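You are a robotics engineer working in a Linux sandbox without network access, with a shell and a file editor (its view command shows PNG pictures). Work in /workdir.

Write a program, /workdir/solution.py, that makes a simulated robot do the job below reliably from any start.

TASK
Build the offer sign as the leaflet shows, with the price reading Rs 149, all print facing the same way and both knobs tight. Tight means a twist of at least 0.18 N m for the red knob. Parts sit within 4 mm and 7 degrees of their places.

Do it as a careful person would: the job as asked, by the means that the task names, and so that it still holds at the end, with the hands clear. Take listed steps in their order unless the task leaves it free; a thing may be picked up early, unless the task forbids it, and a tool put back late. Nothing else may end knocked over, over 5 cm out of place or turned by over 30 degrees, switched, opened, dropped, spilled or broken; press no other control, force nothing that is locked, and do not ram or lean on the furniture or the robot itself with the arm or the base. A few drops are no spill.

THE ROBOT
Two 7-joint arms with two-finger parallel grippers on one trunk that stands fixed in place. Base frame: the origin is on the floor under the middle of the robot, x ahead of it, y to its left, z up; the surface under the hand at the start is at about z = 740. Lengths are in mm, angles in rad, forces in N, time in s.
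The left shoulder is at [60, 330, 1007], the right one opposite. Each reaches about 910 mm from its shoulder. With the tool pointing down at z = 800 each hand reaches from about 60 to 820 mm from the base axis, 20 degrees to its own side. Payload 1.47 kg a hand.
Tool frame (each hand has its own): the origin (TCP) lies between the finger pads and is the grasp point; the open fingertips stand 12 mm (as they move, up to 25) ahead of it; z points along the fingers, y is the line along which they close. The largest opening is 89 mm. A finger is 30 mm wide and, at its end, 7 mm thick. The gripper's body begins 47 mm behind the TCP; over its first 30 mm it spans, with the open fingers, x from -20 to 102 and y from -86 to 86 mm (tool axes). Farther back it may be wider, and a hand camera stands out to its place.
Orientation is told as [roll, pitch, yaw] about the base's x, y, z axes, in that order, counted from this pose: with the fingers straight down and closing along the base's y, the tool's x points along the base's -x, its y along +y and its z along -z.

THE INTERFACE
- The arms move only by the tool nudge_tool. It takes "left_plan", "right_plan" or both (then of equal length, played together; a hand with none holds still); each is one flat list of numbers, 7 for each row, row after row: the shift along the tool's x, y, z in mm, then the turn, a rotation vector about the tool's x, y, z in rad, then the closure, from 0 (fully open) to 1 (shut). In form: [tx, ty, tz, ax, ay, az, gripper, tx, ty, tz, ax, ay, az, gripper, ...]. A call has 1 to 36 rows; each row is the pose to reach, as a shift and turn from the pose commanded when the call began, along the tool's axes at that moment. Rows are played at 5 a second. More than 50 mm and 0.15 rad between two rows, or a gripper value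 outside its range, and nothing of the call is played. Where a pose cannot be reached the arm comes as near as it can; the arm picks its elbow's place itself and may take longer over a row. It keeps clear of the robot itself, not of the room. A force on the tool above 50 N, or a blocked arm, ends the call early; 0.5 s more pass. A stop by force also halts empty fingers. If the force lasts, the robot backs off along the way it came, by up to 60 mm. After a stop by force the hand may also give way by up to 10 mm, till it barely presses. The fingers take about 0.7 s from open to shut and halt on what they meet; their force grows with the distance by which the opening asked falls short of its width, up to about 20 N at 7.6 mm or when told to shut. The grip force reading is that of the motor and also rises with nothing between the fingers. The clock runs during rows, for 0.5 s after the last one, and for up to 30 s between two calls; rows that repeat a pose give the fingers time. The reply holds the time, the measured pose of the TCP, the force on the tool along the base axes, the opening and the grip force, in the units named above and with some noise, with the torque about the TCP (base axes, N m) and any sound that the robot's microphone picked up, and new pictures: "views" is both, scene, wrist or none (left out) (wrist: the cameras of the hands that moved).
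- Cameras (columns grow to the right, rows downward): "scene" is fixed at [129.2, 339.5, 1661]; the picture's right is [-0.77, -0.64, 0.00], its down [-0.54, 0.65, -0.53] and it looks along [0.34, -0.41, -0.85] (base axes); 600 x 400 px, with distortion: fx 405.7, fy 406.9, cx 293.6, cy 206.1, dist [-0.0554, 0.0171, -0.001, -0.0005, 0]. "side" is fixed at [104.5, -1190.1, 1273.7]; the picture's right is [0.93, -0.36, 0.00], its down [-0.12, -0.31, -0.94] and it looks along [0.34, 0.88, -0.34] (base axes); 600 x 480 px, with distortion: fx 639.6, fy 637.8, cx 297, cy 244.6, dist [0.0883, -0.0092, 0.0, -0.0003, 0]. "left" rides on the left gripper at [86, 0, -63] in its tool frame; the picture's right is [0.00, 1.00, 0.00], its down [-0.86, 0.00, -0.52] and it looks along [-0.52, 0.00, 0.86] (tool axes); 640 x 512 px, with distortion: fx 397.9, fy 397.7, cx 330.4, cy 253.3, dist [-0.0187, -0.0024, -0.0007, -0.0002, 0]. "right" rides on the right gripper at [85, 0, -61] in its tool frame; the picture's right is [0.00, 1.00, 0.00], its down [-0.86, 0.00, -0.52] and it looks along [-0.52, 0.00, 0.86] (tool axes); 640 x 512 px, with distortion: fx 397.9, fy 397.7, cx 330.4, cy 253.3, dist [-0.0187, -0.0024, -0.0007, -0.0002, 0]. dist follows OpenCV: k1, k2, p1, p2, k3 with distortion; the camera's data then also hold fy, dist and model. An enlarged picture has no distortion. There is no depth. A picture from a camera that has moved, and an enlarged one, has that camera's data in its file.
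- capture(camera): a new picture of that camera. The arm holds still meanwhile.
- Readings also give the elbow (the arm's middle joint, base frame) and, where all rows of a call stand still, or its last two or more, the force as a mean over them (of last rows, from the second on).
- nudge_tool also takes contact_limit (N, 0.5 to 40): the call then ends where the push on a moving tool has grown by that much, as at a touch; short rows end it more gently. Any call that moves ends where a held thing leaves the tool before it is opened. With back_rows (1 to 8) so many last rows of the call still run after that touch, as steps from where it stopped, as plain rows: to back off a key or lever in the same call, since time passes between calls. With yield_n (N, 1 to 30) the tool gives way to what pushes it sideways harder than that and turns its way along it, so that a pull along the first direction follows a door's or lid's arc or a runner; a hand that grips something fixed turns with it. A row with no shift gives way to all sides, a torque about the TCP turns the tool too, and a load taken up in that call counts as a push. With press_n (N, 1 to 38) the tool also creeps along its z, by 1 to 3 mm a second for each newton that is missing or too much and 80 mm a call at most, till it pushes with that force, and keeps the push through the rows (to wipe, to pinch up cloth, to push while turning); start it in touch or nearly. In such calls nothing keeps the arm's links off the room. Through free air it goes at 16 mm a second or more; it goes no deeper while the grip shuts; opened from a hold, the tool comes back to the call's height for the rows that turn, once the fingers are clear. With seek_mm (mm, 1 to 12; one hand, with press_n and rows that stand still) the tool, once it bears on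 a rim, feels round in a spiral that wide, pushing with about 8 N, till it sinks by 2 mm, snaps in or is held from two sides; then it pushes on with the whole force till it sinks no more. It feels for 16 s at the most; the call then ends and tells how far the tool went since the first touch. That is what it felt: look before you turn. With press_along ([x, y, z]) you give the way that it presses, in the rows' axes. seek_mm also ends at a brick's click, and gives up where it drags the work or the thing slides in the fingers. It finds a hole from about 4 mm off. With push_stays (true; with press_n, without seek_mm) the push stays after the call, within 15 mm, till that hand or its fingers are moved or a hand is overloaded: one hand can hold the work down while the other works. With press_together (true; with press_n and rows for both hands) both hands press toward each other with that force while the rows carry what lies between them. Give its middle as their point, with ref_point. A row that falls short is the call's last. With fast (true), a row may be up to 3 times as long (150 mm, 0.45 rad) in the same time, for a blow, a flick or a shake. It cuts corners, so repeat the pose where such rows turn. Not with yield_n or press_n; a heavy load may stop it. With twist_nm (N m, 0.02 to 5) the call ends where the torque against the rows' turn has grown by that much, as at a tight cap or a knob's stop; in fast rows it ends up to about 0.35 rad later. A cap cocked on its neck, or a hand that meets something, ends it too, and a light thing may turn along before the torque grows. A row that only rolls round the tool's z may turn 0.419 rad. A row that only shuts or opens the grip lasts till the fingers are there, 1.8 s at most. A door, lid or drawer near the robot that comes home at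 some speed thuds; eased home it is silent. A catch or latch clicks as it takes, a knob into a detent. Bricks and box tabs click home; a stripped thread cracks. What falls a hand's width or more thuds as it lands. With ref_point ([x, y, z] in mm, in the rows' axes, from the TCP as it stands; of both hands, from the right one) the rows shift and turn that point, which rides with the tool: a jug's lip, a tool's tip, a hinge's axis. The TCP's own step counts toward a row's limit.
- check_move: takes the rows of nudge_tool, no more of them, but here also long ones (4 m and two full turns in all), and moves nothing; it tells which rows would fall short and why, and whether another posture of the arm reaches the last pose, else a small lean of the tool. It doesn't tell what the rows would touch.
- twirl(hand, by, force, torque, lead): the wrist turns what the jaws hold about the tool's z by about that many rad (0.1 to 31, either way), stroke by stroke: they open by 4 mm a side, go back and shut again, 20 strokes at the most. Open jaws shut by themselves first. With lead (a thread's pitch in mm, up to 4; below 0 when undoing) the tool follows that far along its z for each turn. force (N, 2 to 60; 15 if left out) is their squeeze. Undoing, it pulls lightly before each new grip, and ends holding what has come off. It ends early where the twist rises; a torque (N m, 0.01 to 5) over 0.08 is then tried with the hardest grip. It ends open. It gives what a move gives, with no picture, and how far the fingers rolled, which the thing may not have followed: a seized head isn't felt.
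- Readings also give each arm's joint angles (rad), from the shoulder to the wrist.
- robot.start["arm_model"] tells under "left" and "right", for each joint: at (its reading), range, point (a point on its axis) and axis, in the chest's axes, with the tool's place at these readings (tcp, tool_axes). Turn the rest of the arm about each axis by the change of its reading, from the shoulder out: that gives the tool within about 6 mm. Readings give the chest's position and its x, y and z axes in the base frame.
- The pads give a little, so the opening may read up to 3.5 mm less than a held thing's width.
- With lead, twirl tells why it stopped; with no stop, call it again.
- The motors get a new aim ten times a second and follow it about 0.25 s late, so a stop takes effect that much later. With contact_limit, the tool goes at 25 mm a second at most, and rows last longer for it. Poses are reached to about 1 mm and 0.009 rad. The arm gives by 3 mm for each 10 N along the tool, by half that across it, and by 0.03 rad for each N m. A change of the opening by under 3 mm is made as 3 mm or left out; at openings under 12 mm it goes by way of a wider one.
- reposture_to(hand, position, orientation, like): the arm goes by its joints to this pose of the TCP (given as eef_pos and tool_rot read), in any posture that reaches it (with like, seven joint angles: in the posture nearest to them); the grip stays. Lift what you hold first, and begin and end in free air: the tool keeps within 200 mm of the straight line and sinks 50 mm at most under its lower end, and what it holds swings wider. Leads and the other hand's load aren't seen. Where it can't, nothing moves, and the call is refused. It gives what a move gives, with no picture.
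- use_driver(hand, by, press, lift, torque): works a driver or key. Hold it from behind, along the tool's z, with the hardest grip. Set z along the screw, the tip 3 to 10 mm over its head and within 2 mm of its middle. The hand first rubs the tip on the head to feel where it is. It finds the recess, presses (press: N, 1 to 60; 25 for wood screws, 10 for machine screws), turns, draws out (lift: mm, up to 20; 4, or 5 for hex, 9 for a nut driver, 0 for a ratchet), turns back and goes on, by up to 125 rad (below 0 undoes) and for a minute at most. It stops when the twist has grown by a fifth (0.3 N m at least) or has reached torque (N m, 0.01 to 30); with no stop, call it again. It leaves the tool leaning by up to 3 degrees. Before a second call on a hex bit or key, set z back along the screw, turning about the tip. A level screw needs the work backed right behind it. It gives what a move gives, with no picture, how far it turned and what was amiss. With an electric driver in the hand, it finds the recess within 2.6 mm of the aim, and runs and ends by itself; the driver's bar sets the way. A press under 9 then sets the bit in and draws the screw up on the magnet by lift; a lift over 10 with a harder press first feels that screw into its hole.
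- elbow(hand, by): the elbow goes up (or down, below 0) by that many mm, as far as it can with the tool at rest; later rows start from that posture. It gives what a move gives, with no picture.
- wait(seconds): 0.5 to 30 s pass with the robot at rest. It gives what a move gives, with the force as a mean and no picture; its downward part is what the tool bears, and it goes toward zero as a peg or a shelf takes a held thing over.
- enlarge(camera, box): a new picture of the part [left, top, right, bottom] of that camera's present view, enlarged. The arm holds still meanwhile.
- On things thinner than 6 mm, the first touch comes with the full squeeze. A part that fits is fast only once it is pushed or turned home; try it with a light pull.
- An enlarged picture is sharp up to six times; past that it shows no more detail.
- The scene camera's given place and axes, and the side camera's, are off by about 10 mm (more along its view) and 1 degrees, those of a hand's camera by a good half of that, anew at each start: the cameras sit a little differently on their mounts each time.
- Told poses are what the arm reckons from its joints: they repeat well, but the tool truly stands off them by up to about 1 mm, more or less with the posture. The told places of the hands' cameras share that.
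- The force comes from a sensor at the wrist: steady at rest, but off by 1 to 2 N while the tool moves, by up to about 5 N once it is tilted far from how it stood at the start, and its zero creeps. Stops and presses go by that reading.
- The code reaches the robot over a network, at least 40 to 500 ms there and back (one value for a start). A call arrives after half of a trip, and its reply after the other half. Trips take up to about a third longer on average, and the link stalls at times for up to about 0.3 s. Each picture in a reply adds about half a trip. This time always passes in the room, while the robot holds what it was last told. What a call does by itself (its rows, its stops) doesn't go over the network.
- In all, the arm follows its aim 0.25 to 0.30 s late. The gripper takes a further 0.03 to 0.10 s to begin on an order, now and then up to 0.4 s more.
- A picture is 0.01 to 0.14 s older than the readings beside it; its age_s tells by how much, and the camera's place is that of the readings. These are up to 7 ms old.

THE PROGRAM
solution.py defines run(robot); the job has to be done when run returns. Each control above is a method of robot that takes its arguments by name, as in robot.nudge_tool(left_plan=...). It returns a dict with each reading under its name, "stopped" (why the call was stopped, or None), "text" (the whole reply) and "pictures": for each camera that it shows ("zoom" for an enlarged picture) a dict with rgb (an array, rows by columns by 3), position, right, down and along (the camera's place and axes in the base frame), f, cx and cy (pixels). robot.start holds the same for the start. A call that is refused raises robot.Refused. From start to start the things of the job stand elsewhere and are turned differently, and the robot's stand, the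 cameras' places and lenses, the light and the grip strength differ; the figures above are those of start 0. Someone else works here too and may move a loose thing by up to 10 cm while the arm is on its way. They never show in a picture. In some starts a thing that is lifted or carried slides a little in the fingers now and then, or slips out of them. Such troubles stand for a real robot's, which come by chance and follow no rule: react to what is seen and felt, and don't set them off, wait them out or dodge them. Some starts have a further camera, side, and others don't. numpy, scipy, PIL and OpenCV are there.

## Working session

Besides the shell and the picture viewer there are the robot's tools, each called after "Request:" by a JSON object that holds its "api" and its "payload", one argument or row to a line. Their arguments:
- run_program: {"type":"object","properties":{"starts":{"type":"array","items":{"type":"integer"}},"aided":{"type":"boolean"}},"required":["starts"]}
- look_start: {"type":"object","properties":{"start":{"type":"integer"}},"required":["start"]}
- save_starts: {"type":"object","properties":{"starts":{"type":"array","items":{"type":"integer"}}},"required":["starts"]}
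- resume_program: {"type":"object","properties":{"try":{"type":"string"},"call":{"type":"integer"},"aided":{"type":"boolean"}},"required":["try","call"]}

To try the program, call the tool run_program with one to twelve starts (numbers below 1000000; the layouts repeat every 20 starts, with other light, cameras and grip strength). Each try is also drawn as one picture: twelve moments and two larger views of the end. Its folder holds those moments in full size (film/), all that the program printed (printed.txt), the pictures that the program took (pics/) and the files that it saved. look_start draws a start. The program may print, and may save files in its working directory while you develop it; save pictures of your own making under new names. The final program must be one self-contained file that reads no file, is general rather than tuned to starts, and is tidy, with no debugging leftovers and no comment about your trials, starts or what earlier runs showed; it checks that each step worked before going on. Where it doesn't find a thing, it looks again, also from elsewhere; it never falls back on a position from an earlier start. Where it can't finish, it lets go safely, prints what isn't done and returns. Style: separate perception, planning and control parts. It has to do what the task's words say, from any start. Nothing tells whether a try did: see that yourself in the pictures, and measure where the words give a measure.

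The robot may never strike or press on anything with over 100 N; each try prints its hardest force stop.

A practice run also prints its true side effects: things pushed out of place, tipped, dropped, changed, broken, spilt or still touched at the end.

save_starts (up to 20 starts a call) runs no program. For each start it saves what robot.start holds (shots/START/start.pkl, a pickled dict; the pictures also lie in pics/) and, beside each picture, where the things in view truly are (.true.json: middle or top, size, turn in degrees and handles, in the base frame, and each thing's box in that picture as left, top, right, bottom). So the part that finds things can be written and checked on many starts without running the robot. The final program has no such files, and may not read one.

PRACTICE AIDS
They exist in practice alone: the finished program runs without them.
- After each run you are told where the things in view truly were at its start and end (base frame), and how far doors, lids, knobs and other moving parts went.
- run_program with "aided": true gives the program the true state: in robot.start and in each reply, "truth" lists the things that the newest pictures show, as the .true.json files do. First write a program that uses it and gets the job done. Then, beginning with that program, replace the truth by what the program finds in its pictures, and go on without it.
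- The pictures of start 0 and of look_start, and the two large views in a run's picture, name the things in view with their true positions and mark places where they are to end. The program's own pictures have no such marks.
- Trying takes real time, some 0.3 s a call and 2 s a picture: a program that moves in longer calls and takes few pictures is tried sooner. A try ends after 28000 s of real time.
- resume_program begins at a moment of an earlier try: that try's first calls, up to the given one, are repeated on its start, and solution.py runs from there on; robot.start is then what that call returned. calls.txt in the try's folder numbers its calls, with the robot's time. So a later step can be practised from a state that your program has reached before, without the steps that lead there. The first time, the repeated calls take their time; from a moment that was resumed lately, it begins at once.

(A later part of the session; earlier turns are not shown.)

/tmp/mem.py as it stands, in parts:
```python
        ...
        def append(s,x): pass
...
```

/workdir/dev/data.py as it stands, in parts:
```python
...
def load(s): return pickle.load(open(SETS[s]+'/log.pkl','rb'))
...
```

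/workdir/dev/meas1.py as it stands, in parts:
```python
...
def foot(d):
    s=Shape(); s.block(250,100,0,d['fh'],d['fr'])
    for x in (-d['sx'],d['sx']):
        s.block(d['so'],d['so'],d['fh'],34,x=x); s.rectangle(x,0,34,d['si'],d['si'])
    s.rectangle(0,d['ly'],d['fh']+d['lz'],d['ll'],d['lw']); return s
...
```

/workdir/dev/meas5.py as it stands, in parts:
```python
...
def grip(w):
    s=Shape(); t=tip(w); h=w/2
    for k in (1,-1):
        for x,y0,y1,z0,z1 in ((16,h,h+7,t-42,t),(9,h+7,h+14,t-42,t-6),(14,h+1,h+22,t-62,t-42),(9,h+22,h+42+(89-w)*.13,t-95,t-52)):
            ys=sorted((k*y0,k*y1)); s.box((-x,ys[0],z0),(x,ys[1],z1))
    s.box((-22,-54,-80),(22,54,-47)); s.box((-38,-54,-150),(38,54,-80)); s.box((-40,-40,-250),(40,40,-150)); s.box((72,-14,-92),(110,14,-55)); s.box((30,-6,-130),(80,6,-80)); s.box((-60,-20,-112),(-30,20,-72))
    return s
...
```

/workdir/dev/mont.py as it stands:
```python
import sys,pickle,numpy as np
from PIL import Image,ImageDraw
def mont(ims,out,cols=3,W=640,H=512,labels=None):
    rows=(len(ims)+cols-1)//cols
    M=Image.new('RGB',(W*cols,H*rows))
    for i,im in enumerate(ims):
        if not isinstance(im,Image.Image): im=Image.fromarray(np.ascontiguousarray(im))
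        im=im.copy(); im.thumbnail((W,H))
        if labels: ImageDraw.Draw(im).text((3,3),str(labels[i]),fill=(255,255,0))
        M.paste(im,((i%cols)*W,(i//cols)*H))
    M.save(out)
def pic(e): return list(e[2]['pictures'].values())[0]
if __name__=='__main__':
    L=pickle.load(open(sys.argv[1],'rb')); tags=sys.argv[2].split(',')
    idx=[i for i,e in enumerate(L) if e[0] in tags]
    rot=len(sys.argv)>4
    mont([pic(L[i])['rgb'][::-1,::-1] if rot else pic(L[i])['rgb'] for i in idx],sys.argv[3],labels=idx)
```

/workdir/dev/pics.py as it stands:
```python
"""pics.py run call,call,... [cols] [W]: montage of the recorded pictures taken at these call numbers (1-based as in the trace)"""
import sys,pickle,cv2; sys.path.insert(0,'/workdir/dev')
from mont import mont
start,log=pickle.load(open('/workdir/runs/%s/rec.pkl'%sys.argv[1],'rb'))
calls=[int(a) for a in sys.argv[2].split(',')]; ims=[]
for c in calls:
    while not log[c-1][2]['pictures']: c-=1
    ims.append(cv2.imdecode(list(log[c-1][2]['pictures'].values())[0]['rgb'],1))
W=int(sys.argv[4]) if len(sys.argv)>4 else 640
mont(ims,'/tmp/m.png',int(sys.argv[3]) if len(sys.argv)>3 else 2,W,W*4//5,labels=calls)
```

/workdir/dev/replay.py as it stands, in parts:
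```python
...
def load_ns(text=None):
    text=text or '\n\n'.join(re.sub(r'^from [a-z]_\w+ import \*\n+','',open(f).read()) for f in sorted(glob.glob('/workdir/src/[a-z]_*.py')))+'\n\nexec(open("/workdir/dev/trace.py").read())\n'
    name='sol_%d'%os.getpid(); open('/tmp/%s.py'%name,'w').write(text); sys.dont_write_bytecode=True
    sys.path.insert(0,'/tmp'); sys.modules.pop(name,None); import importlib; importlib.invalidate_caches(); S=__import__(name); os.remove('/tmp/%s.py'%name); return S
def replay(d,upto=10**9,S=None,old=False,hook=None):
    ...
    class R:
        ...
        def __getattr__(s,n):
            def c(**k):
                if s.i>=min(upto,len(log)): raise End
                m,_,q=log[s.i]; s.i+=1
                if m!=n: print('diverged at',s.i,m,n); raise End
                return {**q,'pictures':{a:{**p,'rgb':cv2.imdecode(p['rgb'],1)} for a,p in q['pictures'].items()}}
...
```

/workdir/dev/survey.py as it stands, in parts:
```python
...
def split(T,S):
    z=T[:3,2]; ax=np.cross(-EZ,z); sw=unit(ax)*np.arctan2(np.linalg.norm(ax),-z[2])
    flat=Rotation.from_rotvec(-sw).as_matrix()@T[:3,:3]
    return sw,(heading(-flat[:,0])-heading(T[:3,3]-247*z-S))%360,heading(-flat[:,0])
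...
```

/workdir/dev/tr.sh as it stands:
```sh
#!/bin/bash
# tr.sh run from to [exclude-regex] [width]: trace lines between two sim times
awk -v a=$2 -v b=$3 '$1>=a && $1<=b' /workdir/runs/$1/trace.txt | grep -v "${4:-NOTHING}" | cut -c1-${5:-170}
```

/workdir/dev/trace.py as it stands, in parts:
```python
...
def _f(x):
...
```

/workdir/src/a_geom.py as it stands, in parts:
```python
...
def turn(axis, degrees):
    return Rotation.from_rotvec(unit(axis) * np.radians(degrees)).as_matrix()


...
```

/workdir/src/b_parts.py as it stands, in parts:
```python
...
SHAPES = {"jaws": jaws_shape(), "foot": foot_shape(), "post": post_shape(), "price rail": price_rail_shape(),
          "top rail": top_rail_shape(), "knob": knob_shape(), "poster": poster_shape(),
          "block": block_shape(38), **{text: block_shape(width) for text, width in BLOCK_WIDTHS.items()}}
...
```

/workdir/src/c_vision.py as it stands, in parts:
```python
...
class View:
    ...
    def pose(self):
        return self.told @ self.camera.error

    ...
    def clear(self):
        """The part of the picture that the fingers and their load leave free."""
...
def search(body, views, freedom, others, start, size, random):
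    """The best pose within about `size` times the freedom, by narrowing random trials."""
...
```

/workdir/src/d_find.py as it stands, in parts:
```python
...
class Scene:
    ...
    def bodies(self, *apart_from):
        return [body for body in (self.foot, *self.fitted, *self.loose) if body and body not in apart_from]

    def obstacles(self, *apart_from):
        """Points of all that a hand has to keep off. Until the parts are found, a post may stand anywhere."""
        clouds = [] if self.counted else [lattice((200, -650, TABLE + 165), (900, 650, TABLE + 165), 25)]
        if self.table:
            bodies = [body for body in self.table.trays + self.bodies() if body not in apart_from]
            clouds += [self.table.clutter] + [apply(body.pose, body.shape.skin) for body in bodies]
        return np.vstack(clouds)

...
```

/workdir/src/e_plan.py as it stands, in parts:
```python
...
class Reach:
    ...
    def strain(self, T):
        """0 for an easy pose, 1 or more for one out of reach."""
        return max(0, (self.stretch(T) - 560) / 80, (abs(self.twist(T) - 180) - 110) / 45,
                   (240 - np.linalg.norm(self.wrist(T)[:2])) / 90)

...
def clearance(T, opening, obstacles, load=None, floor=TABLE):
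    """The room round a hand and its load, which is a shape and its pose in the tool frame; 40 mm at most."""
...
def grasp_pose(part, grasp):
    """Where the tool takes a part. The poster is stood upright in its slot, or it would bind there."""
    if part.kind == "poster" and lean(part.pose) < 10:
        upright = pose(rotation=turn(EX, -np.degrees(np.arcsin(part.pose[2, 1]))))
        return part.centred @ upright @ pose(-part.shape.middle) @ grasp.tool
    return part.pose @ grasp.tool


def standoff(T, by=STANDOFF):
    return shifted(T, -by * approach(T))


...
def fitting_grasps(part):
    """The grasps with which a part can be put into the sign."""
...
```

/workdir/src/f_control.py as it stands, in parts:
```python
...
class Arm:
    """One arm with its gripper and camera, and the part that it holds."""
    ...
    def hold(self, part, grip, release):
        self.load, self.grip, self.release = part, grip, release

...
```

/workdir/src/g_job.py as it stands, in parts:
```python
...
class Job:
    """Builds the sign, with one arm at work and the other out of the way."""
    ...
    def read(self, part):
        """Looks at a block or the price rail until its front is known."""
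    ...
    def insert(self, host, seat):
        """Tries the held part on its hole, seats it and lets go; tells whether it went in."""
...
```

```bash
cd /workdir; dev/tr.sh 041_start119 310 420 "stops so far: 2, the hardest at 50 N$" 170 | head -60; python dev/pics.py 041_start119 108,117,123,129,136,143 3 520
```

```text
  312 #143 p29   follow post s0.71 c1.00 [0.77] [119] d [ 0.4 -0.1  5.8] [ 0.3 -1.2 -0.1]
  312 #143 p29   follow foot s0.85 c1.00 [0.9] [174] d [-0.3 -0.2 -0. ] [-0.  -0.   0.1]
  315 #145 p29   = wrench [1.2, -0.4, 2.5, -0.15, -0.26, -0.04] at [423.0, 11.7, 928.9] w5.7
  318 #147 p29   = wrench [0.2, 0.9, 13.5, 0.02, -0.06, -0.08] at [425.2, 9.6, 928.5] w5.7
  320 #150 p30   follow post s0.79 c1.00 [0.86] [120] d [-0.1 -0.   0.3] [-0.   0.8 -0.2]
  320 #150 p30   follow foot s0.86 c1.00 [0.91] [166] d [-0. -0. -0.] [-0.  -0.  -0.1]
  324 #152 p30   = wrench [0.0, -0.6, 4.2, -0.1, -0.06, -0.01] at [421.4, 12.9, 934.0] w5.7
  326 #154 p30   = wrench [-0.6, 0.4, 16.4, -0.01, 0.18, -0.01] at [423.9, 10.3, 934.0] w5.7
  329 #157 p31   follow post s0.76 c1.00 [0.83] [120] d [-0.  -0.1 -0.1] [ 0.1  1.2 -0.2]
  329 #157 p31   follow foot s0.85 c1.00 [0.91] [165] d [ 0.   0.3 -0. ] [ 0. -0.  0.]
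  332 #159 p31   = wrench [-0.3, -0.5, -0.9, -0.13, -0.04, -0.01] at [425.3, 11.3, 931.4] w5.7
  335 #161 p31   = wrench [-0.5, 0.6, 7.6, 0.03, 0.05, -0.08] at [426.3, 10.0, 929.0] w5.7
  338 #164 p32   follow post s0.77 c1.00 [0.83] [121] d [-0.  -0.1  0. ] [ 0.   0.7 -0.2]
  338 #164 p32   follow foot s0.85 c1.00 [0.9] [174] d [-0.2 -0.1 -0.1] [-0.  -0.  -0.1]
  341 #166 p32   = wrench [0.1, 0.1, -0.3, 0.0, 0.0, 0.0] at [421.7, 10.6, 934.0] w5.7
  344 #168 p32   = wrench [-0.3, 0.6, 12.3, 0.06, 0.11, -0.01] at [423.9, 7.9, 933.9] w5.7
  347 #171 p33   follow post s0.73 c1.00 [0.79] [120] d [ 0.2  0.  -0.1] [ 0.1 -0.7 -0.1]
  347 #171 p33   follow foot s0.85 c1.00 [0.9] [169] d [ 0.2 -0.4 -0.1] [-0. -0. -0.]
  350 #173 p33   = wrench [-0.4, 0.2, -0.9, -0.04, -0.05, -0.01] at [425.6, 12.5, 935.1] w5.7
  353 #175 p33   = wrench [-1.3, 0.1, 12.3, 0.05, 0.13, -0.01] at [427.3, 10.0, 933.9] w5.7
  356 #178 p34   follow post s0.67 c1.00 [0.72] [120] d [ 0.2  0.1 -0.1] [-0.  -1.1 -0. ]
  356 #178 p34   follow foot s0.85 c1.00 [0.9] [178] d [-0.2  0.3 -0. ] [-0. -0. -0.]
  359 #180 p34   = wrench [-0.1, 0.1, -0.8, -0.02, 0.0, -0.01] at [420.1, 11.9, 935.3] w5.7
  362 #182 p34   = wrench [-0.8, 0.7, 11.1, 0.08, 0.07, -0.03] at [421.9, 9.8, 933.7] w5.7
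  364 #185 p35   follow post s0.67 c1.00 [0.72] [120] d [ 0.1  0.  -0.3] [ 0.2 -0.5 -0. ]
  364 #185 p35   follow foot s0.87 c1.00 [0.92] [172] d [ 0.1  0.2 -0. ] [ 0. -0.  0.]
  368 #187 p35   = wrench [-0.2, 0.0, -1.0, -0.01, -0.02, -0.01] at [428.3, 12.7, 935.2] w5.7
  370 #189 p35   = wrench [-1.0, 0.1, 5.0, -0.07, 0.2, -0.07] at [428.7, 12.3, 929.2] w5.7
  373 #192 p36   follow post s0.69 c1.00 [0.75] [119] d [ 0.3  0.  -0.1] [-0.1  1.  -0. ]
  373 #192 p36   follow foot s0.87 c1.00 [0.92] [184] d [-0.3 -0.1  0. ] [-0. -0. -0.]
  376 #194 p36   = wrench [0.0, 0.0, -0.9, 0.0, 0.0, -0.01] at [421.8, 15.2, 936.0] w5.7
  379 #196 p36   = wrench [-1.1, 0.3, 11.6, 0.07, 0.16, -0.01] at [423.2, 13.4, 934.1] w5.7
  382 #199 p37   follow post s0.65 c1.00 [0.7] [119] d [ 0.2  0.  -0.1] [ 0.1 -0.6 -0. ]
  382 #199 p37   follow foot s0.87 c1.00 [0.92] [174] d [ 0.3 -0.1 -0. ] [-0. -0.  0.]
  385 #201 p37   = wrench [0.0, 0.1, -0.8, -0.02, 0.01, -0.01] at [426.4, 9.6, 935.7] w5.7
  388 #203 p37   = wrench [-1.0, 0.8, 5.5, 0.08, 0.1, -0.06] at [427.0, 8.8, 929.5] w5.7
  391 #206 p38   follow post s0.63 c1.00 [0.68] [118] d [ 0.3  0.1 -0. ] [-0.1 -0.5 -0. ]
  391 #206 p38   follow foot s0.87 c1.00 [0.92] [183] d [-0.3  0.1 -0. ] [-0. -0.  0.]
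  394 #208 p38   = wrench [0.0, 0.1, -0.9, -0.02, 0.01, -0.01] at [422.7, 9.3, 935.6] w5.7
  397 #210 p38   = wrench [0.5, 0.8, 4.8, 0.07, -0.08, -0.05] at [423.7, 8.6, 929.2] w5.7
  400 #213 p39   follow post s0.68 c1.00 [0.73] [118] d [ 0.3 -0.  -0.2] [ 0.1 -0.4 -0.1]
  400 #213 p39   follow foot s0.87 c1.00 [0.92] [176] d [ 0.3 -0.2  0. ] [-0. -0. -0.]
  403 #215 p39   = wrench [-0.1, 0.1, -1.1, -0.02, -0.01, -0.01] at [426.3, 16.4, 935.5] w5.7
  406 #217 p39   = wrench [-1.1, 0.3, 11.2, 0.09, 0.12, -0.01] at [427.4, 14.4, 934.1] w5.7
  409 #220 p40   follow post s0.58 c1.00 [0.63] [116] d [ 0.3  0.1 -0.1] [-0.  -0.7 -0. ]
  409 #220 p40   follow foot s0.87 c1.00 [0.92] [181] d [ 0.1 -0.1 -0. ] [-0. -0.  0.]
  412 #222 p40   = wrench [0.0, 0.3, -0.9, -0.04, -0.01, -0.01] at [424.2, 16.9, 935.5] w5.7
  415 #224 p40   = wrench [-1.4, 0.3, 12.7, 0.1, 0.19, -0.03] at [426.0, 15.3, 934.2] w5.7
  418 #227 p41   follow post s0.59 c1.00 [0.64] [116] d [ 0.2  0.1 -0.3] [ 0.  -0.6 -0. ]
  418 #227 p41   follow foot s0.86 c1.00 [0.91] [182] d [-0.   0.1  0. ] [ 0. -0.  0.]
```

View /tmp/m.png

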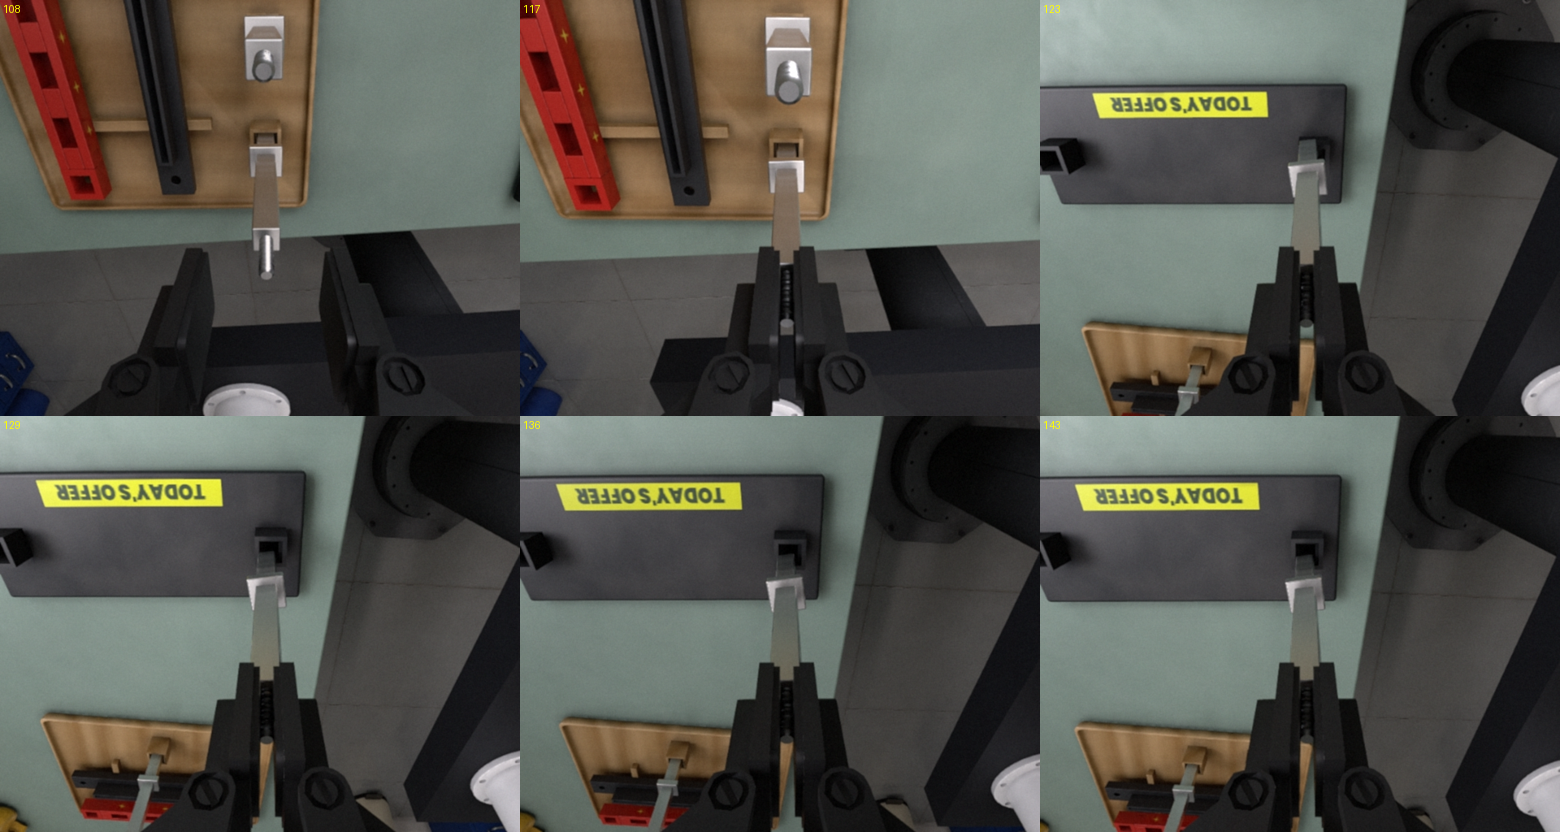

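```bash
cd /workdir; dev/tr.sh 041_start104 495 509 "wrench" 200 | head; grep -n "install poster" runs/041_start104/trace.txt | head -3; awk '$1>=1150' runs/041_start104/trace.txt | grep -v "wrench\|nudge_tool {'twist" | sed -n '/install poster/,$p' | cut -c1-170 | head -50
```

```text
  499 #291 p57   follow foot s0.90 c1.00 [0.96 0.92] [104 170] d [ 0.2 -0.4  0.1] [ 0.  -0.   0.1]
  499 #291 p57   follow 9 s0.68 c0.87 [1.   0.84] [24 54] d [ 0.3  0.2 -0.1] [-0.2 -0.6  2.3]
  499 #291 p57 install top rail foot [0,0,147]
  499 #291 p57  take_anyhow top rail@[553.9, 469.7, 752.5] y174 l1
  499 #291 p57   park right
  504 #292 p57    unwind
  508 #293 p57   pick top rail@[553.9, 469.7, 752.5] y174 l1 G([0, 0, 40] a[-0.0, 0.0, -1.0] w26)
423: 1409 #766 p92 install poster top rail [0,0,10]
508: 1586 #909 p112 install poster top rail [0,0,10]
587: 1728 #1033 p128 install poster top rail [0,0,10]
 1409 #766 p92 install poster top rail [0,0,10]
 1409 #766 p92  search [539.49, -276.95, 757.0]
 1424 #773 p94   = take_stock 5@[591.1, -213.7, 781.5] y-86 l0 s0.80 | 7@[521.4, -293.4, 781.2] y-86 l0 s0.76 | poster@[663.1, -208.9, 777.4] y-86 l1 s0.92
 1424 #773 p94  pick poster@[663.1, -208.9, 777.4] y-86 l1 G([0, 0, 73] a[0.0, 0.0, -1.0] w1)
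 1428 #776 p95   follow poster s0.83 c1.00 [0.97 0.96 0.73] [ 99  99 173] d [-0.  -0.5  0.5] [ 0.1 -0.2 -0.2]
 1435 #780 p95   = set_fingers 0 -> 0.8 23.7N
 1441 #785 p96  insert top rail@[541.3, 2.9, 900.4] y174 l0 [0.0, 0.0, 10.0]
 1448 #789 p97   follow foot s0.91 c1.00 [1.] [102] d [-0.4 -0.3  0.1] [ 0. -0.  0.]
 1448 #789 p97   follow top rail s0.72 c1.00 [0.75] [216] d [-0.3  0.6  0. ] [0.  0.  0.1]
 1456 #796 p98   follow foot s0.91 c1.00 [1.] [102] d [0.3 0.  0.1] [ 0.  -0.  -0.1]
 1456 #796 p98   follow top rail s0.61 c1.00 [0.64] [209] d [ 1.8 -0.2  0. ] [ 0.1  0.  -0. ]
 1462 #801 p98   >> nudge_tool {'contact_limit': 8} stopped in row 3 (right hand): the force on the tool changed by as much as was asked; the commanded pose now lies on t
 1465 #804 p99   follow foot s0.91 c1.00 [1.] [102] d [-0.2  0.1  0.1] [ 0.  -0.   0.1]
 1465 #804 p99   follow top rail s0.61 c1.00 [0.64] [210] d [ 0.3 -0.2  0. ] [ 0.1  0.  -0. ]
 1472 #809 p99   >> nudge_tool {'contact_limit': 8} stopped in row 3 (right hand): the force on the tool changed by as much as was asked; the commanded pose now lies on t
 1474 #812 p100   follow foot s0.91 c1.00 [1.] [101] d [ 0.1 -0.2  0.1] [ 0. -0. -0.]
 1474 #812 p100   follow top rail s0.63 c1.00 [0.66] [190] d [-0.  -0.8  0. ] [ 0.  0. -0.]
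 1481 #817 p100   >> nudge_tool {'contact_limit': 8} stopped in row 3 (right hand): the force on the tool changed by as much as was asked; the commanded pose now lies on 
 1483 #820 p101   follow foot s0.90 c1.00 [1.] [94] d [0.  0.3 0.1] [ 0.  -0.  -0.1]
 1483 #820 p101   follow top rail s0.57 c1.00 [0.6] [190] d [-0.   0.2  0. ] [-0.  0.  0.]
 1490 #825 p101   >> nudge_tool {'contact_limit': 8} stopped in row 3 (right hand): the force on the tool changed by as much as was asked; the commanded pose now lies on 
 1492 #828 p102   follow foot s0.91 c1.00 [1.] [101] d [-0.2 -0.3  0.1] [ 0.  -0.   0.1]
 1492 #828 p102   follow top rail s0.72 c1.00 [0.76] [190] d [ 0.6 -0.1  0. ] [-0.  0.  0.]
 1499 #833 p102   >> nudge_tool {'contact_limit': 8} stopped in row 3 (right hand): the force on the tool changed by as much as was asked; the commanded pose now lies on 
 1502 #836 p103   follow foot s0.91 c1.00 [1.] [102] d [-0.2 -0.2  0. ] [0. 0. 0.]
 1502 #836 p103   follow top rail s0.66 c1.00 [0.69] [190] d [-0.3  0.1  0. ] [-0.  0. -0.]
 1508 #841 p103   >> nudge_tool {'contact_limit': 8} stopped in row 3 (right hand): the force on the tool changed by as much as was asked; the commanded pose now lies on 
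 1511 #844 p104   follow foot s0.91 c1.00 [1.] [101] d [0.  0.3 0. ] [ 0. -0. -0.]
 1511 #844 p104   follow top rail s0.65 c1.00 [0.69] [190] d [0.4 0.1 0. ] [-0.  0. -0.]
 1518 #849 p104   >> nudge_tool {'contact_limit': 8} stopped in row 3 (right hand): the force on the tool changed by as much as was asked; the commanded pose now lies on 
 1520 #852 p105   follow foot s0.91 c1.00 [1.] [102] d [0.1 0.2 0.1] [ 0. -0. -0.]
 1520 #852 p105   follow top rail s0.55 c1.00 [0.58] [187] d [ 0.1 -0.6  0. ] [0. 0. 0.]
 1527 #857 p105   >> nudge_tool {'contact_limit': 8} stopped in row 3 (right hand): the force on the tool changed by as much as was asked; the commanded pose now lies on 
 1529 #860 p106   follow foot s0.91 c1.00 [1.] [101] d [-0.4 -0.3  0. ] [ 0. -0.  0.]
 1529 #860 p106   follow top rail s0.59 c1.00 [0.62] [192] d [0.  0.3 0. ] [ 0.  0. -0.]
 1536 #865 p106   >> nudge_tool {'contact_limit': 8} stopped in row 3 (right hand): the force on the tool changed by as much as was asked; the commanded pose now lies on 
 1538 #868 p107   follow foot s0.89 c1.00 [1.] [84] d [ 0.7 -0.1  0. ] [-0. -0. -0.]
 1538 #868 p107   follow top rail s0.74 c1.00 [0.78] [188] d [0.  1.1 0. ] [ 0.1  0.  -0. ]
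 1545 #873 p107   >> nudge_tool {'contact_limit': 8} stopped in row 3 (right hand): the force on the tool changed by as much as was asked; the commanded pose now lies on 
 1548 #876 p108   follow foot s0.91 c1.00 [1.] [101] d [-0.3  0.1  0.1] [ 0.  -0.   0.1]
 1548 #876 p108   follow top rail s0.64 c1.00 [0.67] [204] d [-0.1 -1.2  0. ] [-0.   0.   0.1]
 1554 #881 p108   >> nudge_tool {'contact_limit': 8} stopped in row 3 (right hand): the force on the tool changed by as much as was asked; the commanded pose now lies on 
 1557 #884 p109   follow foot s0.91 c1.00 [1.] [102] d [-0.1  0.3  0.1] [ 0.   0.  -0.1]
 1557 #884 p109   follow top rail s0.76 c1.00 [0.8] [209] d [-0.4 -0.6  0. ] [-0.1  0.   0. ]
 1564 #889 p109   >> nudge_tool {'contact_limit': 8} stopped in row 3 (right hand): the force on the tool changed by as much as was asked; the commanded pose now lies on 
 1566 #892 p110   follow foot s0.89 c1.00 [1.] [83] d [0.5 0.  0. ] [-0.  -0.   0.1]
 1566 #892 p110   follow top rail s0.64 c1.00 [0.67] [208] d [0.2 1.1 0. ] [ 0.1  0.  -0.1]
 1573 #897 p110   >> nudge_tool {'contact_limit': 8} stopped in row 3 (right hand): the force on the tool changed by as much as was asked; the commanded pose now lies on 
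 1575 #900 p111   follow foot s0.89 c1.00 [1.] [84] d [-0.1 -0.3  0. ] [-0. -0. -0.]
 1575 #900 p111   follow top rail s0.78 c1.00 [0.82] [189] d [0.1 1.2 0. ] [-0.  0. -0.]
```

```bash
cd /workdir; dev/tr.sh 041_start104 1436 1482 "follow" 330 | head -20; python dev/pics.py 041_start104 776,785,789,796,804,900 3 520; awk '$1>=1575' runs/041_start104/trace.txt | grep -v "wrench\|follow\|>> nudge" | cut -c1-150 | head -30
```

```text
 1438 #782 p95   = wrench [0.1, -0.2, -1.4, 0.04, 0.02, 0.01] at [662.7, -208.7, 834.0] w0.8
 1441 #785 p96  insert top rail@[541.3, 2.9, 900.4] y174 l0 [0.0, 0.0, 10.0]
 1450 #791 p97   = wrench [-2.9, -0.2, 2.0, 0.06, 0.1, 0.02] at [541.1, 4.4, 995.4] w0.8
 1453 #793 p97   = wrench [-3.5, 0.2, 0.7, 0.07, 0.35, 0.01] at [541.5, 3.2, 982.4] w0.8
 1458 #798 p98   = wrench [-0.4, 0.2, -1.3, 0.08, 0.0, 0.03] at [540.5, 1.2, 991.9] w0.8
 1461 #800 p98   = wrench [0.1, 0.3, -0.4, 0.06, 0.08, 0.02] at [540.4, 1.7, 982.7] w0.8
 1462 #801 p98   >> nudge_tool {'contact_limit': 8} stopped in row 3 (right hand): the force on the tool changed by as much as was asked; the commanded pose now lies on the row's line, as far along as the tool got
 1468 #806 p99   = wrench [0.3, 0.1, -0.9, 0.0, 0.07, 0.01] at [540.5, 4.3, 992.5] w0.8
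 1470 #808 p99   = wrench [-0.1, 0.3, -1.2, -0.05, 0.01, 0.01] at [540.5, 4.5, 982.8] w0.8
 1472 #809 p99   >> nudge_tool {'contact_limit': 8} stopped in row 3 (right hand): the force on the tool changed by as much as was asked; the commanded pose now lies on the row's line, as far along as the tool got
 1477 #814 p100   = wrench [-2.6, 0.6, -1.1, -0.01, 0.24, -0.02] at [540.9, 3.2, 992.4] w0.8
 1479 #816 p100   = wrench [-2.6, 0.2, 0.1, 0.04, 0.26, 0.0] at [541.0, 3.8, 983.2] w0.8
 1481 #817 p100   >> nudge_tool {'contact_limit': 8} stopped in row 3 (right hand): the force on the tool changed by as much as was asked; the commanded pose now lies on the row's line, as far along as the tool got
 1586 #909 p112 install poster top rail [0,0,10]
 1586 #909 p112  insert top rail@[539.8, 3.6, 901.0] y174 l0 [0.0, 0.0, 10.0]
 1728 #1033 p128 install poster top rail [0,0,10]
 1728 #1033 p128  insert top rail@[539.6, 4.4, 901.3] y174 l0 [0.0, 0.0, 10.0]
 1870 #1157 p144 install poster top rail [0,0,10]
 1870 #1157 p144  insert top rail@[539.6, 4.4, 901.5] y174 l0 [0.0, 0.0, 10.0]
 2011 #1280 p160 install poster top rail [0,0,10]
 2011 #1280 p160  insert top rail@[539.4, 3.7, 901.8] y174 l0 [0.0, 0.0, 10.0]
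 2150 #1401 p176 install poster top rail [0,0,10]
 2150 #1401 p176  insert top rail@[539.3, 2.8, 902.0] y174 l0 [0.0, 0.0, 10.0]
 2291 #1523 p192 install poster top rail [0,0,10]
 2291 #1523 p192  insert top rail@[539.1, 3.1, 902.1] y174 l0 [0.0, 0.0, 10.0]
 2430 #1645 p208 install poster top rail [0,0,10]
 2430 #1645 p208  insert top rail@[539.5, 2.8, 902.2] y174 l0 [0.0, 0.0, 10.0]
 2574 #1768 p224 install poster top rail [0,0,10]
 2574 #1768 p224  insert top rail@[539.3, 2.9, 902.2] y174 l0 [0.0, 0.0, 10.0]
 2717 #1892 p240 install poster top rail [0,0,10]
 2717 #1892 p240  insert top rail@[539.2, 4.2, 902.3] y174 l0 [0.0, 0.0, 10.0]
 2842 #2002 p256 recover
 2845 #2004 p256 set_down [539.75, 2.9, 740.0]
 2879 #2010 p257  = set_fingers 9 -> 7.9 0.1N
 2894 #2019 p259  lose poster@[480.0, 126.1, 791.1] y174 l0
 2894 #2019 p259   search [479.99, 126.06, 791.11]
 2894 #2019 p259    park right
 2913 #2027 p261    = take_stock 5@[591.1, -213.7, 781.5] y-86 l0 s0.80 | 7@[521.4, -293.4, 781.2] y-86 l0 s0.76
 2913 #2027 p261 park left
```

View /tmp/m.png

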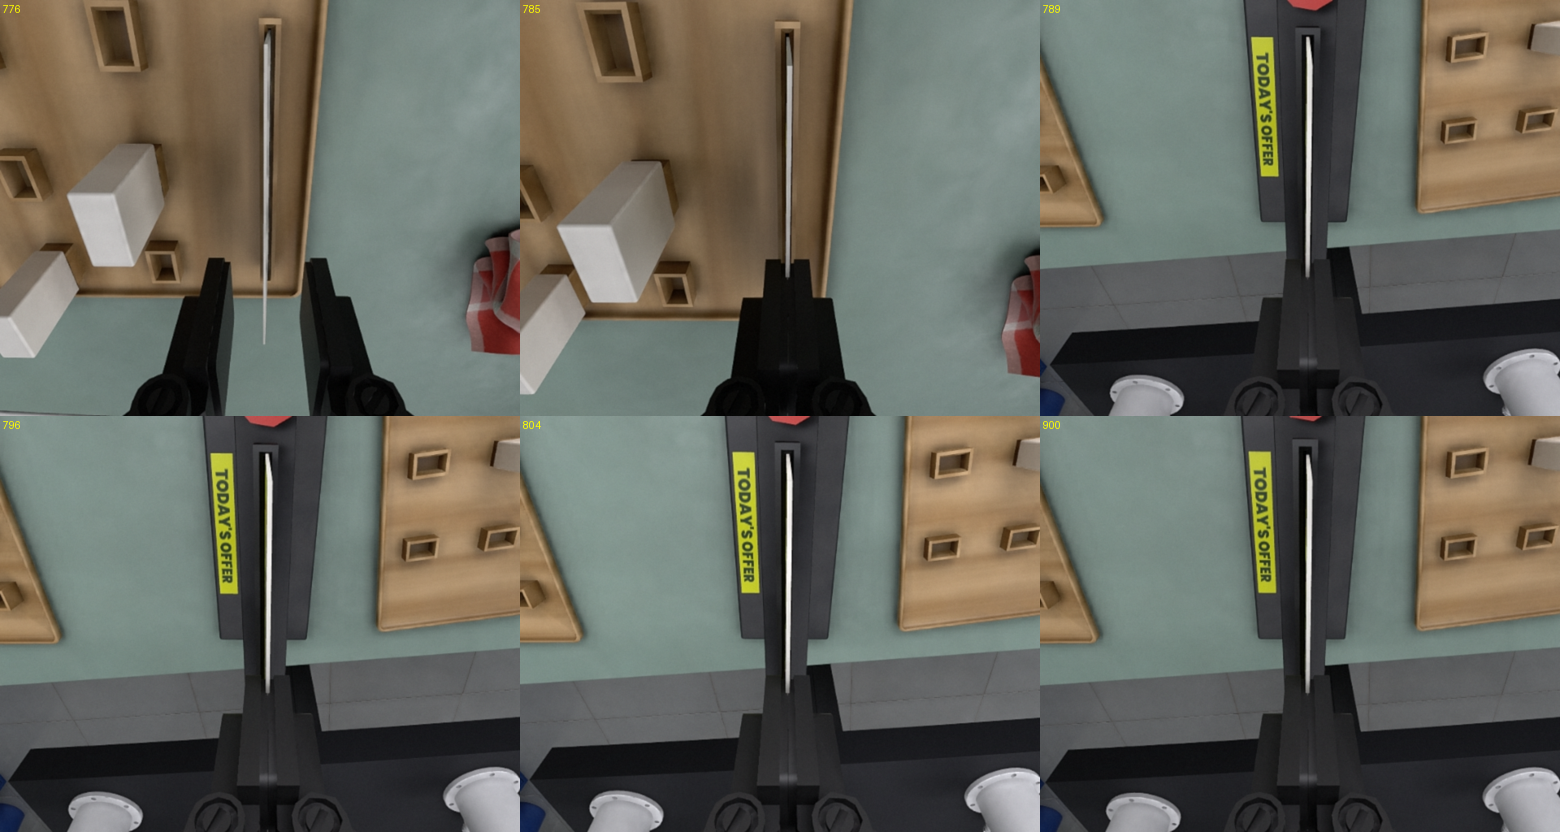

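```bash
cd /workdir; cat > dev/slips.py <<'E'
import re,glob,sys,collections
tot=collections.Counter()
for d in sorted(glob.glob('/workdir/runs/0[2-9]*')):
    if int(d.split('/')[-1][:3])<int(sys.argv[1]): continue
    try: L=open(d+'/trace.txt').read().split('\n')
    except FileNotFoundError: continue
    if 'survey' not in L[0]: continue
    held=None; ev=[]; tot['runs']+=1
    for l in L:
        m=re.search(r' pick (.+?)@',l)
        if m: cand=m.group(1); held=None
        if re.search(r'= set_fingers 0 ->',l) and 'cand' in dir(): held=cand; tot['picks']+=1
        elif '= set_fingers' in l or 'confirm' in l: held=None
        m=re.search(r'follow (.+?) s([\d.]+) .* d \[(.*?)\] \[(.*?)\]',l)
        if m and m.group(1)==held:
            dd=[float(x) for x in m.group(3).split()]; r=[float(x) for x in m.group(4).split()]
            if max(map(abs,dd))>2.5 or abs(r[1])>4: ev.append('%s %s s%s x%.0f z%.0f r%.0f'%(l.split()[0],held,m.group(2),dd[0],dd[2],r[1]))
        if re.search('slipped|left the tool|leaves the tool|no longer',l) and '>>' not in l: ev.append(l.split()[0]+' OUT '+str(held))
    if ev: print(d.split('/')[-1],' | '.join(ev[:6])); tot['with']+=1
print(tot)
E
python dev/slips.py 24
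```

```text
029_start67 448 Rs s0.66 x-0 z-4 r-5 | 456 Rs s0.87 x1 z4 r4
032_start71 364 Rs s0.78 x0 z4 r-0
032_start73 137 post s0.79 x-3 z1 r1 | 386 4 s0.74 x0 z4 r-1
032_start75 200 OUT post | 321 OUT post
032_start78 323 price rail s0.86 x-0 z1 r4 | 392 Rs s0.84 x-0 z4 r-0
036_start85 249 price rail s0.80 x0 z3 r-4 | 342 Rs s0.81 x0 z6 r0 | 606 9 s0.66 x3 z-4 r-13 | 614 9 s0.60 x-1 z10 r13
036_start91 502 4 s0.60 x1 z-7 r-7 | 601 4 s0.54 x0 z3 r6
036_start95 832 OUT top rail
036_start96 539 9 s0.75 x1 z-4 r-2
041_start100 360 Rs s0.86 x0 z6 r-0
041_start104 335 Rs s0.87 x-1 z5 r2
041_start107 223 post s0.82 x-0 z4 r1
041_start108 516 4 s0.86 x0 z5 r1 | 562 9 s0.83 x-1 z5 r3
041_start109 549 top rail s0.73 x1 z-3 r-2
041_start110 318 Rs s0.77 x0 z5 r0 | 381 1 s0.55 x5 z-4 r2 | 461 1 s0.50 x0 z3 r-2 | 488 1 s0.68 x-5 z4 r-2
041_start112 493 4 s0.73 x-2 z5 r2 | 547 9 s0.72 x0 z3 r-0 | 1325 OUT poster
041_start119 286 post s0.43 x3 z11 r5 | 294 post s0.58 x-1 z8 r-1 | 303 post s0.66 x1 z5 r-2 | 312 post s0.71 x0 z6 r-1 | 569 price rail s0.74 x1 z4 r-6 | 804 9 s0.76 x-1 z4 r2
Counter({'picks': 479, 'runs': 37, 'with': 17})
```

```bash
cd /workdir; mkdir -p /tmp/inhand; cat > dev/inhand_dump.py <<'E'
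import sys,io,contextlib; sys.path.insert(0,'/workdir/dev')
from replay import *
run=sys.argv[1]; out=[]; hold=[0,None]
def hook(S):
    oh=S.Arm.hold
    def h(s,part,grip,rel): hold[0]+=1; hold[1]=grip.copy(); oh(s,part,grip,rel)
    S.Arm.hold=h
    oc=S.Job.check_grip
    def c(s,view):
        a=s.arm; prior=a.grip.copy()
        try: oc(s,view)
        finally:
            key=[k for k,v in S.SHAPES.items() if v is a.load.shape][0]
            out.append(dict(run=run,call=len(S._LOG),hold=hold[0],first=hold[1],kind=a.load.kind,key=key,prior=prior,post=a.grip.copy(),tool=a.tool,opening=a.opening,
                image=cv2.imencode('.png',np.uint8(view.image+0.5))[1],focal=view.focal,centre=view.centre,mount=a.camera.mount,error=a.camera.error,table=a.camera.table_colour,
                others=[([k for k,v in S.SHAPES.items() if v is b.shape][0],b.pose) for b in s.scene.bodies()]))
    S.Job.check_grip=c
    of=S.follow
    def f(*a,**k):
        r=of(*a,**k); S._FITS.clear(); return r
    S.follow=f
with contextlib.redirect_stdout(io.StringIO()) as o: replay(run,1000,old=True,hook=hook)
pickle.dump(out,open('/tmp/inhand/%s.pkl'%run,'wb')); print(run,len(out),'diverged' in o.getvalue())
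E
(ls runs | grep "^041\|^036\|^032_start7[1358]" | grep -v start90 | OMP_NUM_THREADS=1 OPENBLAS_NUM_THREADS=1 nohup xargs -P 2 -n 1 python dev/inhand_dump.py > /tmp/inhand.log 2>&1 &) ; sleep 1; df -h /workdir /tmp | tail -2; cat dev/snap.py
```

```text
/dev/vda        252G  7.4G   74G  10% /
/dev/vda        252G  7.4G   74G  10% /
"""snap.py run call[,call..]: saves the job's state at the top-level action that begins after that many calls"""
import sys; sys.path.insert(0,'/workdir/dev')
from replay import *
calls=[int(a) for a in sys.argv[2].split(',')]; os.makedirs('/workdir/dev/snaps',exist_ok=True); done=set()
def hook(S):
    keys={id(v):k for k,v in S.SHAPES.items()}
    class P(pickle.Pickler):
        def persistent_id(s,o):
            if isinstance(o,S.View): o.tones={}
            return 'robot' if isinstance(o,S._Rec) else keys.get(id(o))
    for name in ('install','tighten_last','draw_foot_near'):
        def w(self,*a,fn=getattr(S.Job,name),name=name):
            n=len(S._LOG)
            if n in calls and n not in done:
                done.add(n); self.arm.readings['pictures']={}; f='/workdir/dev/snaps/%.1f.pkl'%S._ST['clock']
                P(open(f,'wb')).dump((name,{k:v for k,v in self.__dict__.items() if not callable(v)})); print(sys.argv[1],n,name,f)
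            return fn(self,*a)
        setattr(S.Job,name,w)
replay(sys.argv[1],max(calls),old=True,hook=hook)
```

```bash
cd /workdir; cat > /tmp/q104.py <<'E'
import sys; sys.path.insert(0,'/workdir/dev')
from replay import *
S=replay('041_start104',291,old=True); j=S.job; sc=j.scene
part=[b for b in sc.loose if b.kind=='top rail'][0]; goal=sc.foot.pose@S.pose((0,0,147))
obs=sc.obstacles(part); arm=j.arms['left']
print(part.middle,part.bottom)
for g in S.fitting_grasps(part):
    if not g: print(None); continue
    T=S.grasp_pose(part,g)
    sp=[(round(arm.reach.strain(G),2),round(S.clearance(G,30,obs),1)) for G in [goal@S.pose(rotation=S.turn(S.EZ,y))@g.held for y in (0,180)]]
    print(S._f(g),'strain %.2f'%arm.reach.strain(T),'room %.1f'%S.clearance(T,g.opening,obs),'%.1f'%S.clearance(S.standoff(T,30),g.opening,obs),sp)
E
OMP_NUM_THREADS=1 timeout 500 python /tmp/q104.py | awk 'NR<=14' | cut -c1-170; python dev/pics.py 041_start104 296,386 2 640
```

```text
[553.93162505 469.70701675 752.45785139] 739.0508020131138
G([-11, 0, 42] a[0.5, 0.0, -0.9] w10) strain 0.17 room -1.0 20.3 [(np.float64(1.2), np.float64(16.5)), (np.float64(0.74), np.float64(17.1))]
G([-4, 0, 41] a[0.3, 0.0, -1.0] w10) strain 0.00 room -1.7 23.1 [(np.float64(0.43), np.float64(17.9)), (np.float64(0.84), np.float64(17.4))]
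G([0, 0, 37] a[0.0, 0.0, -1.0] w10) strain 0.00 room -2.7 27.2 [(0, np.float64(20.4)), (np.float64(0.92), np.float64(20.4))]
G([4, 0, 41] a[-0.3, 0.0, -1.0] w10) strain 0.00 room -1.2 22.4 [(0, np.float64(17.4)), (np.float64(0.98), np.float64(17.9))]
G([11, 0, 42] a[-0.5, 0.0, -0.9] w10) strain 0.00 room -0.2 22.3 [(0, np.float64(17.1)), (np.float64(1.2), np.float64(16.5))]
G([11, 0, 42] a[-0.5, 0.0, -0.9] w10) strain 0.94 room -0.2 22.3 [(np.float64(0.74), np.float64(17.1)), (np.float64(1.2), np.float64(16.5))]
G([4, 0, 41] a[-0.3, 0.0, -1.0] w10) strain 1.03 room -1.2 22.4 [(np.float64(0.84), np.float64(17.4)), (np.float64(0.43), np.float64(17.9))]
G([0, 0, 37] a[0.0, 0.0, -1.0] w10) strain 1.10 room -2.7 27.2 [(np.float64(0.92), np.float64(20.4)), (0, np.float64(20.4))]
G([-4, 0, 41] a[0.3, -0.0, -1.0] w10) strain 1.16 room -1.7 23.1 [(np.float64(0.98), np.float64(17.9)), (0, np.float64(17.4))]
G([-11, 0, 42] a[0.5, -0.0, -0.9] w10) strain 1.20 room -1.0 20.3 [(np.float64(1.2), np.float64(16.5)), (0, np.float64(17.1))]
G([19, 0, 42] a[0.5, 0.0, -0.9] w10) strain 0.00 room 0.4 22.1 [(np.float64(0.87), np.float64(14.5)), (np.float64(0.79), np.float64(14.5))]
G([26, 0, 41] a[0.3, 0.0, -1.0] w10) strain 0.00 room -0.9 22.5 [(np.float64(0.11), np.float64(17.4)), (np.float64(0.87), np.float64(18.0))]
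G([30, 0, 37] a[0.0, 0.0, -1.0] w10) strain 0.00 room -2.7 27.2 [(0, np.float64(20.5)), (np.float64(0.95), np.float64(20.4))]
```

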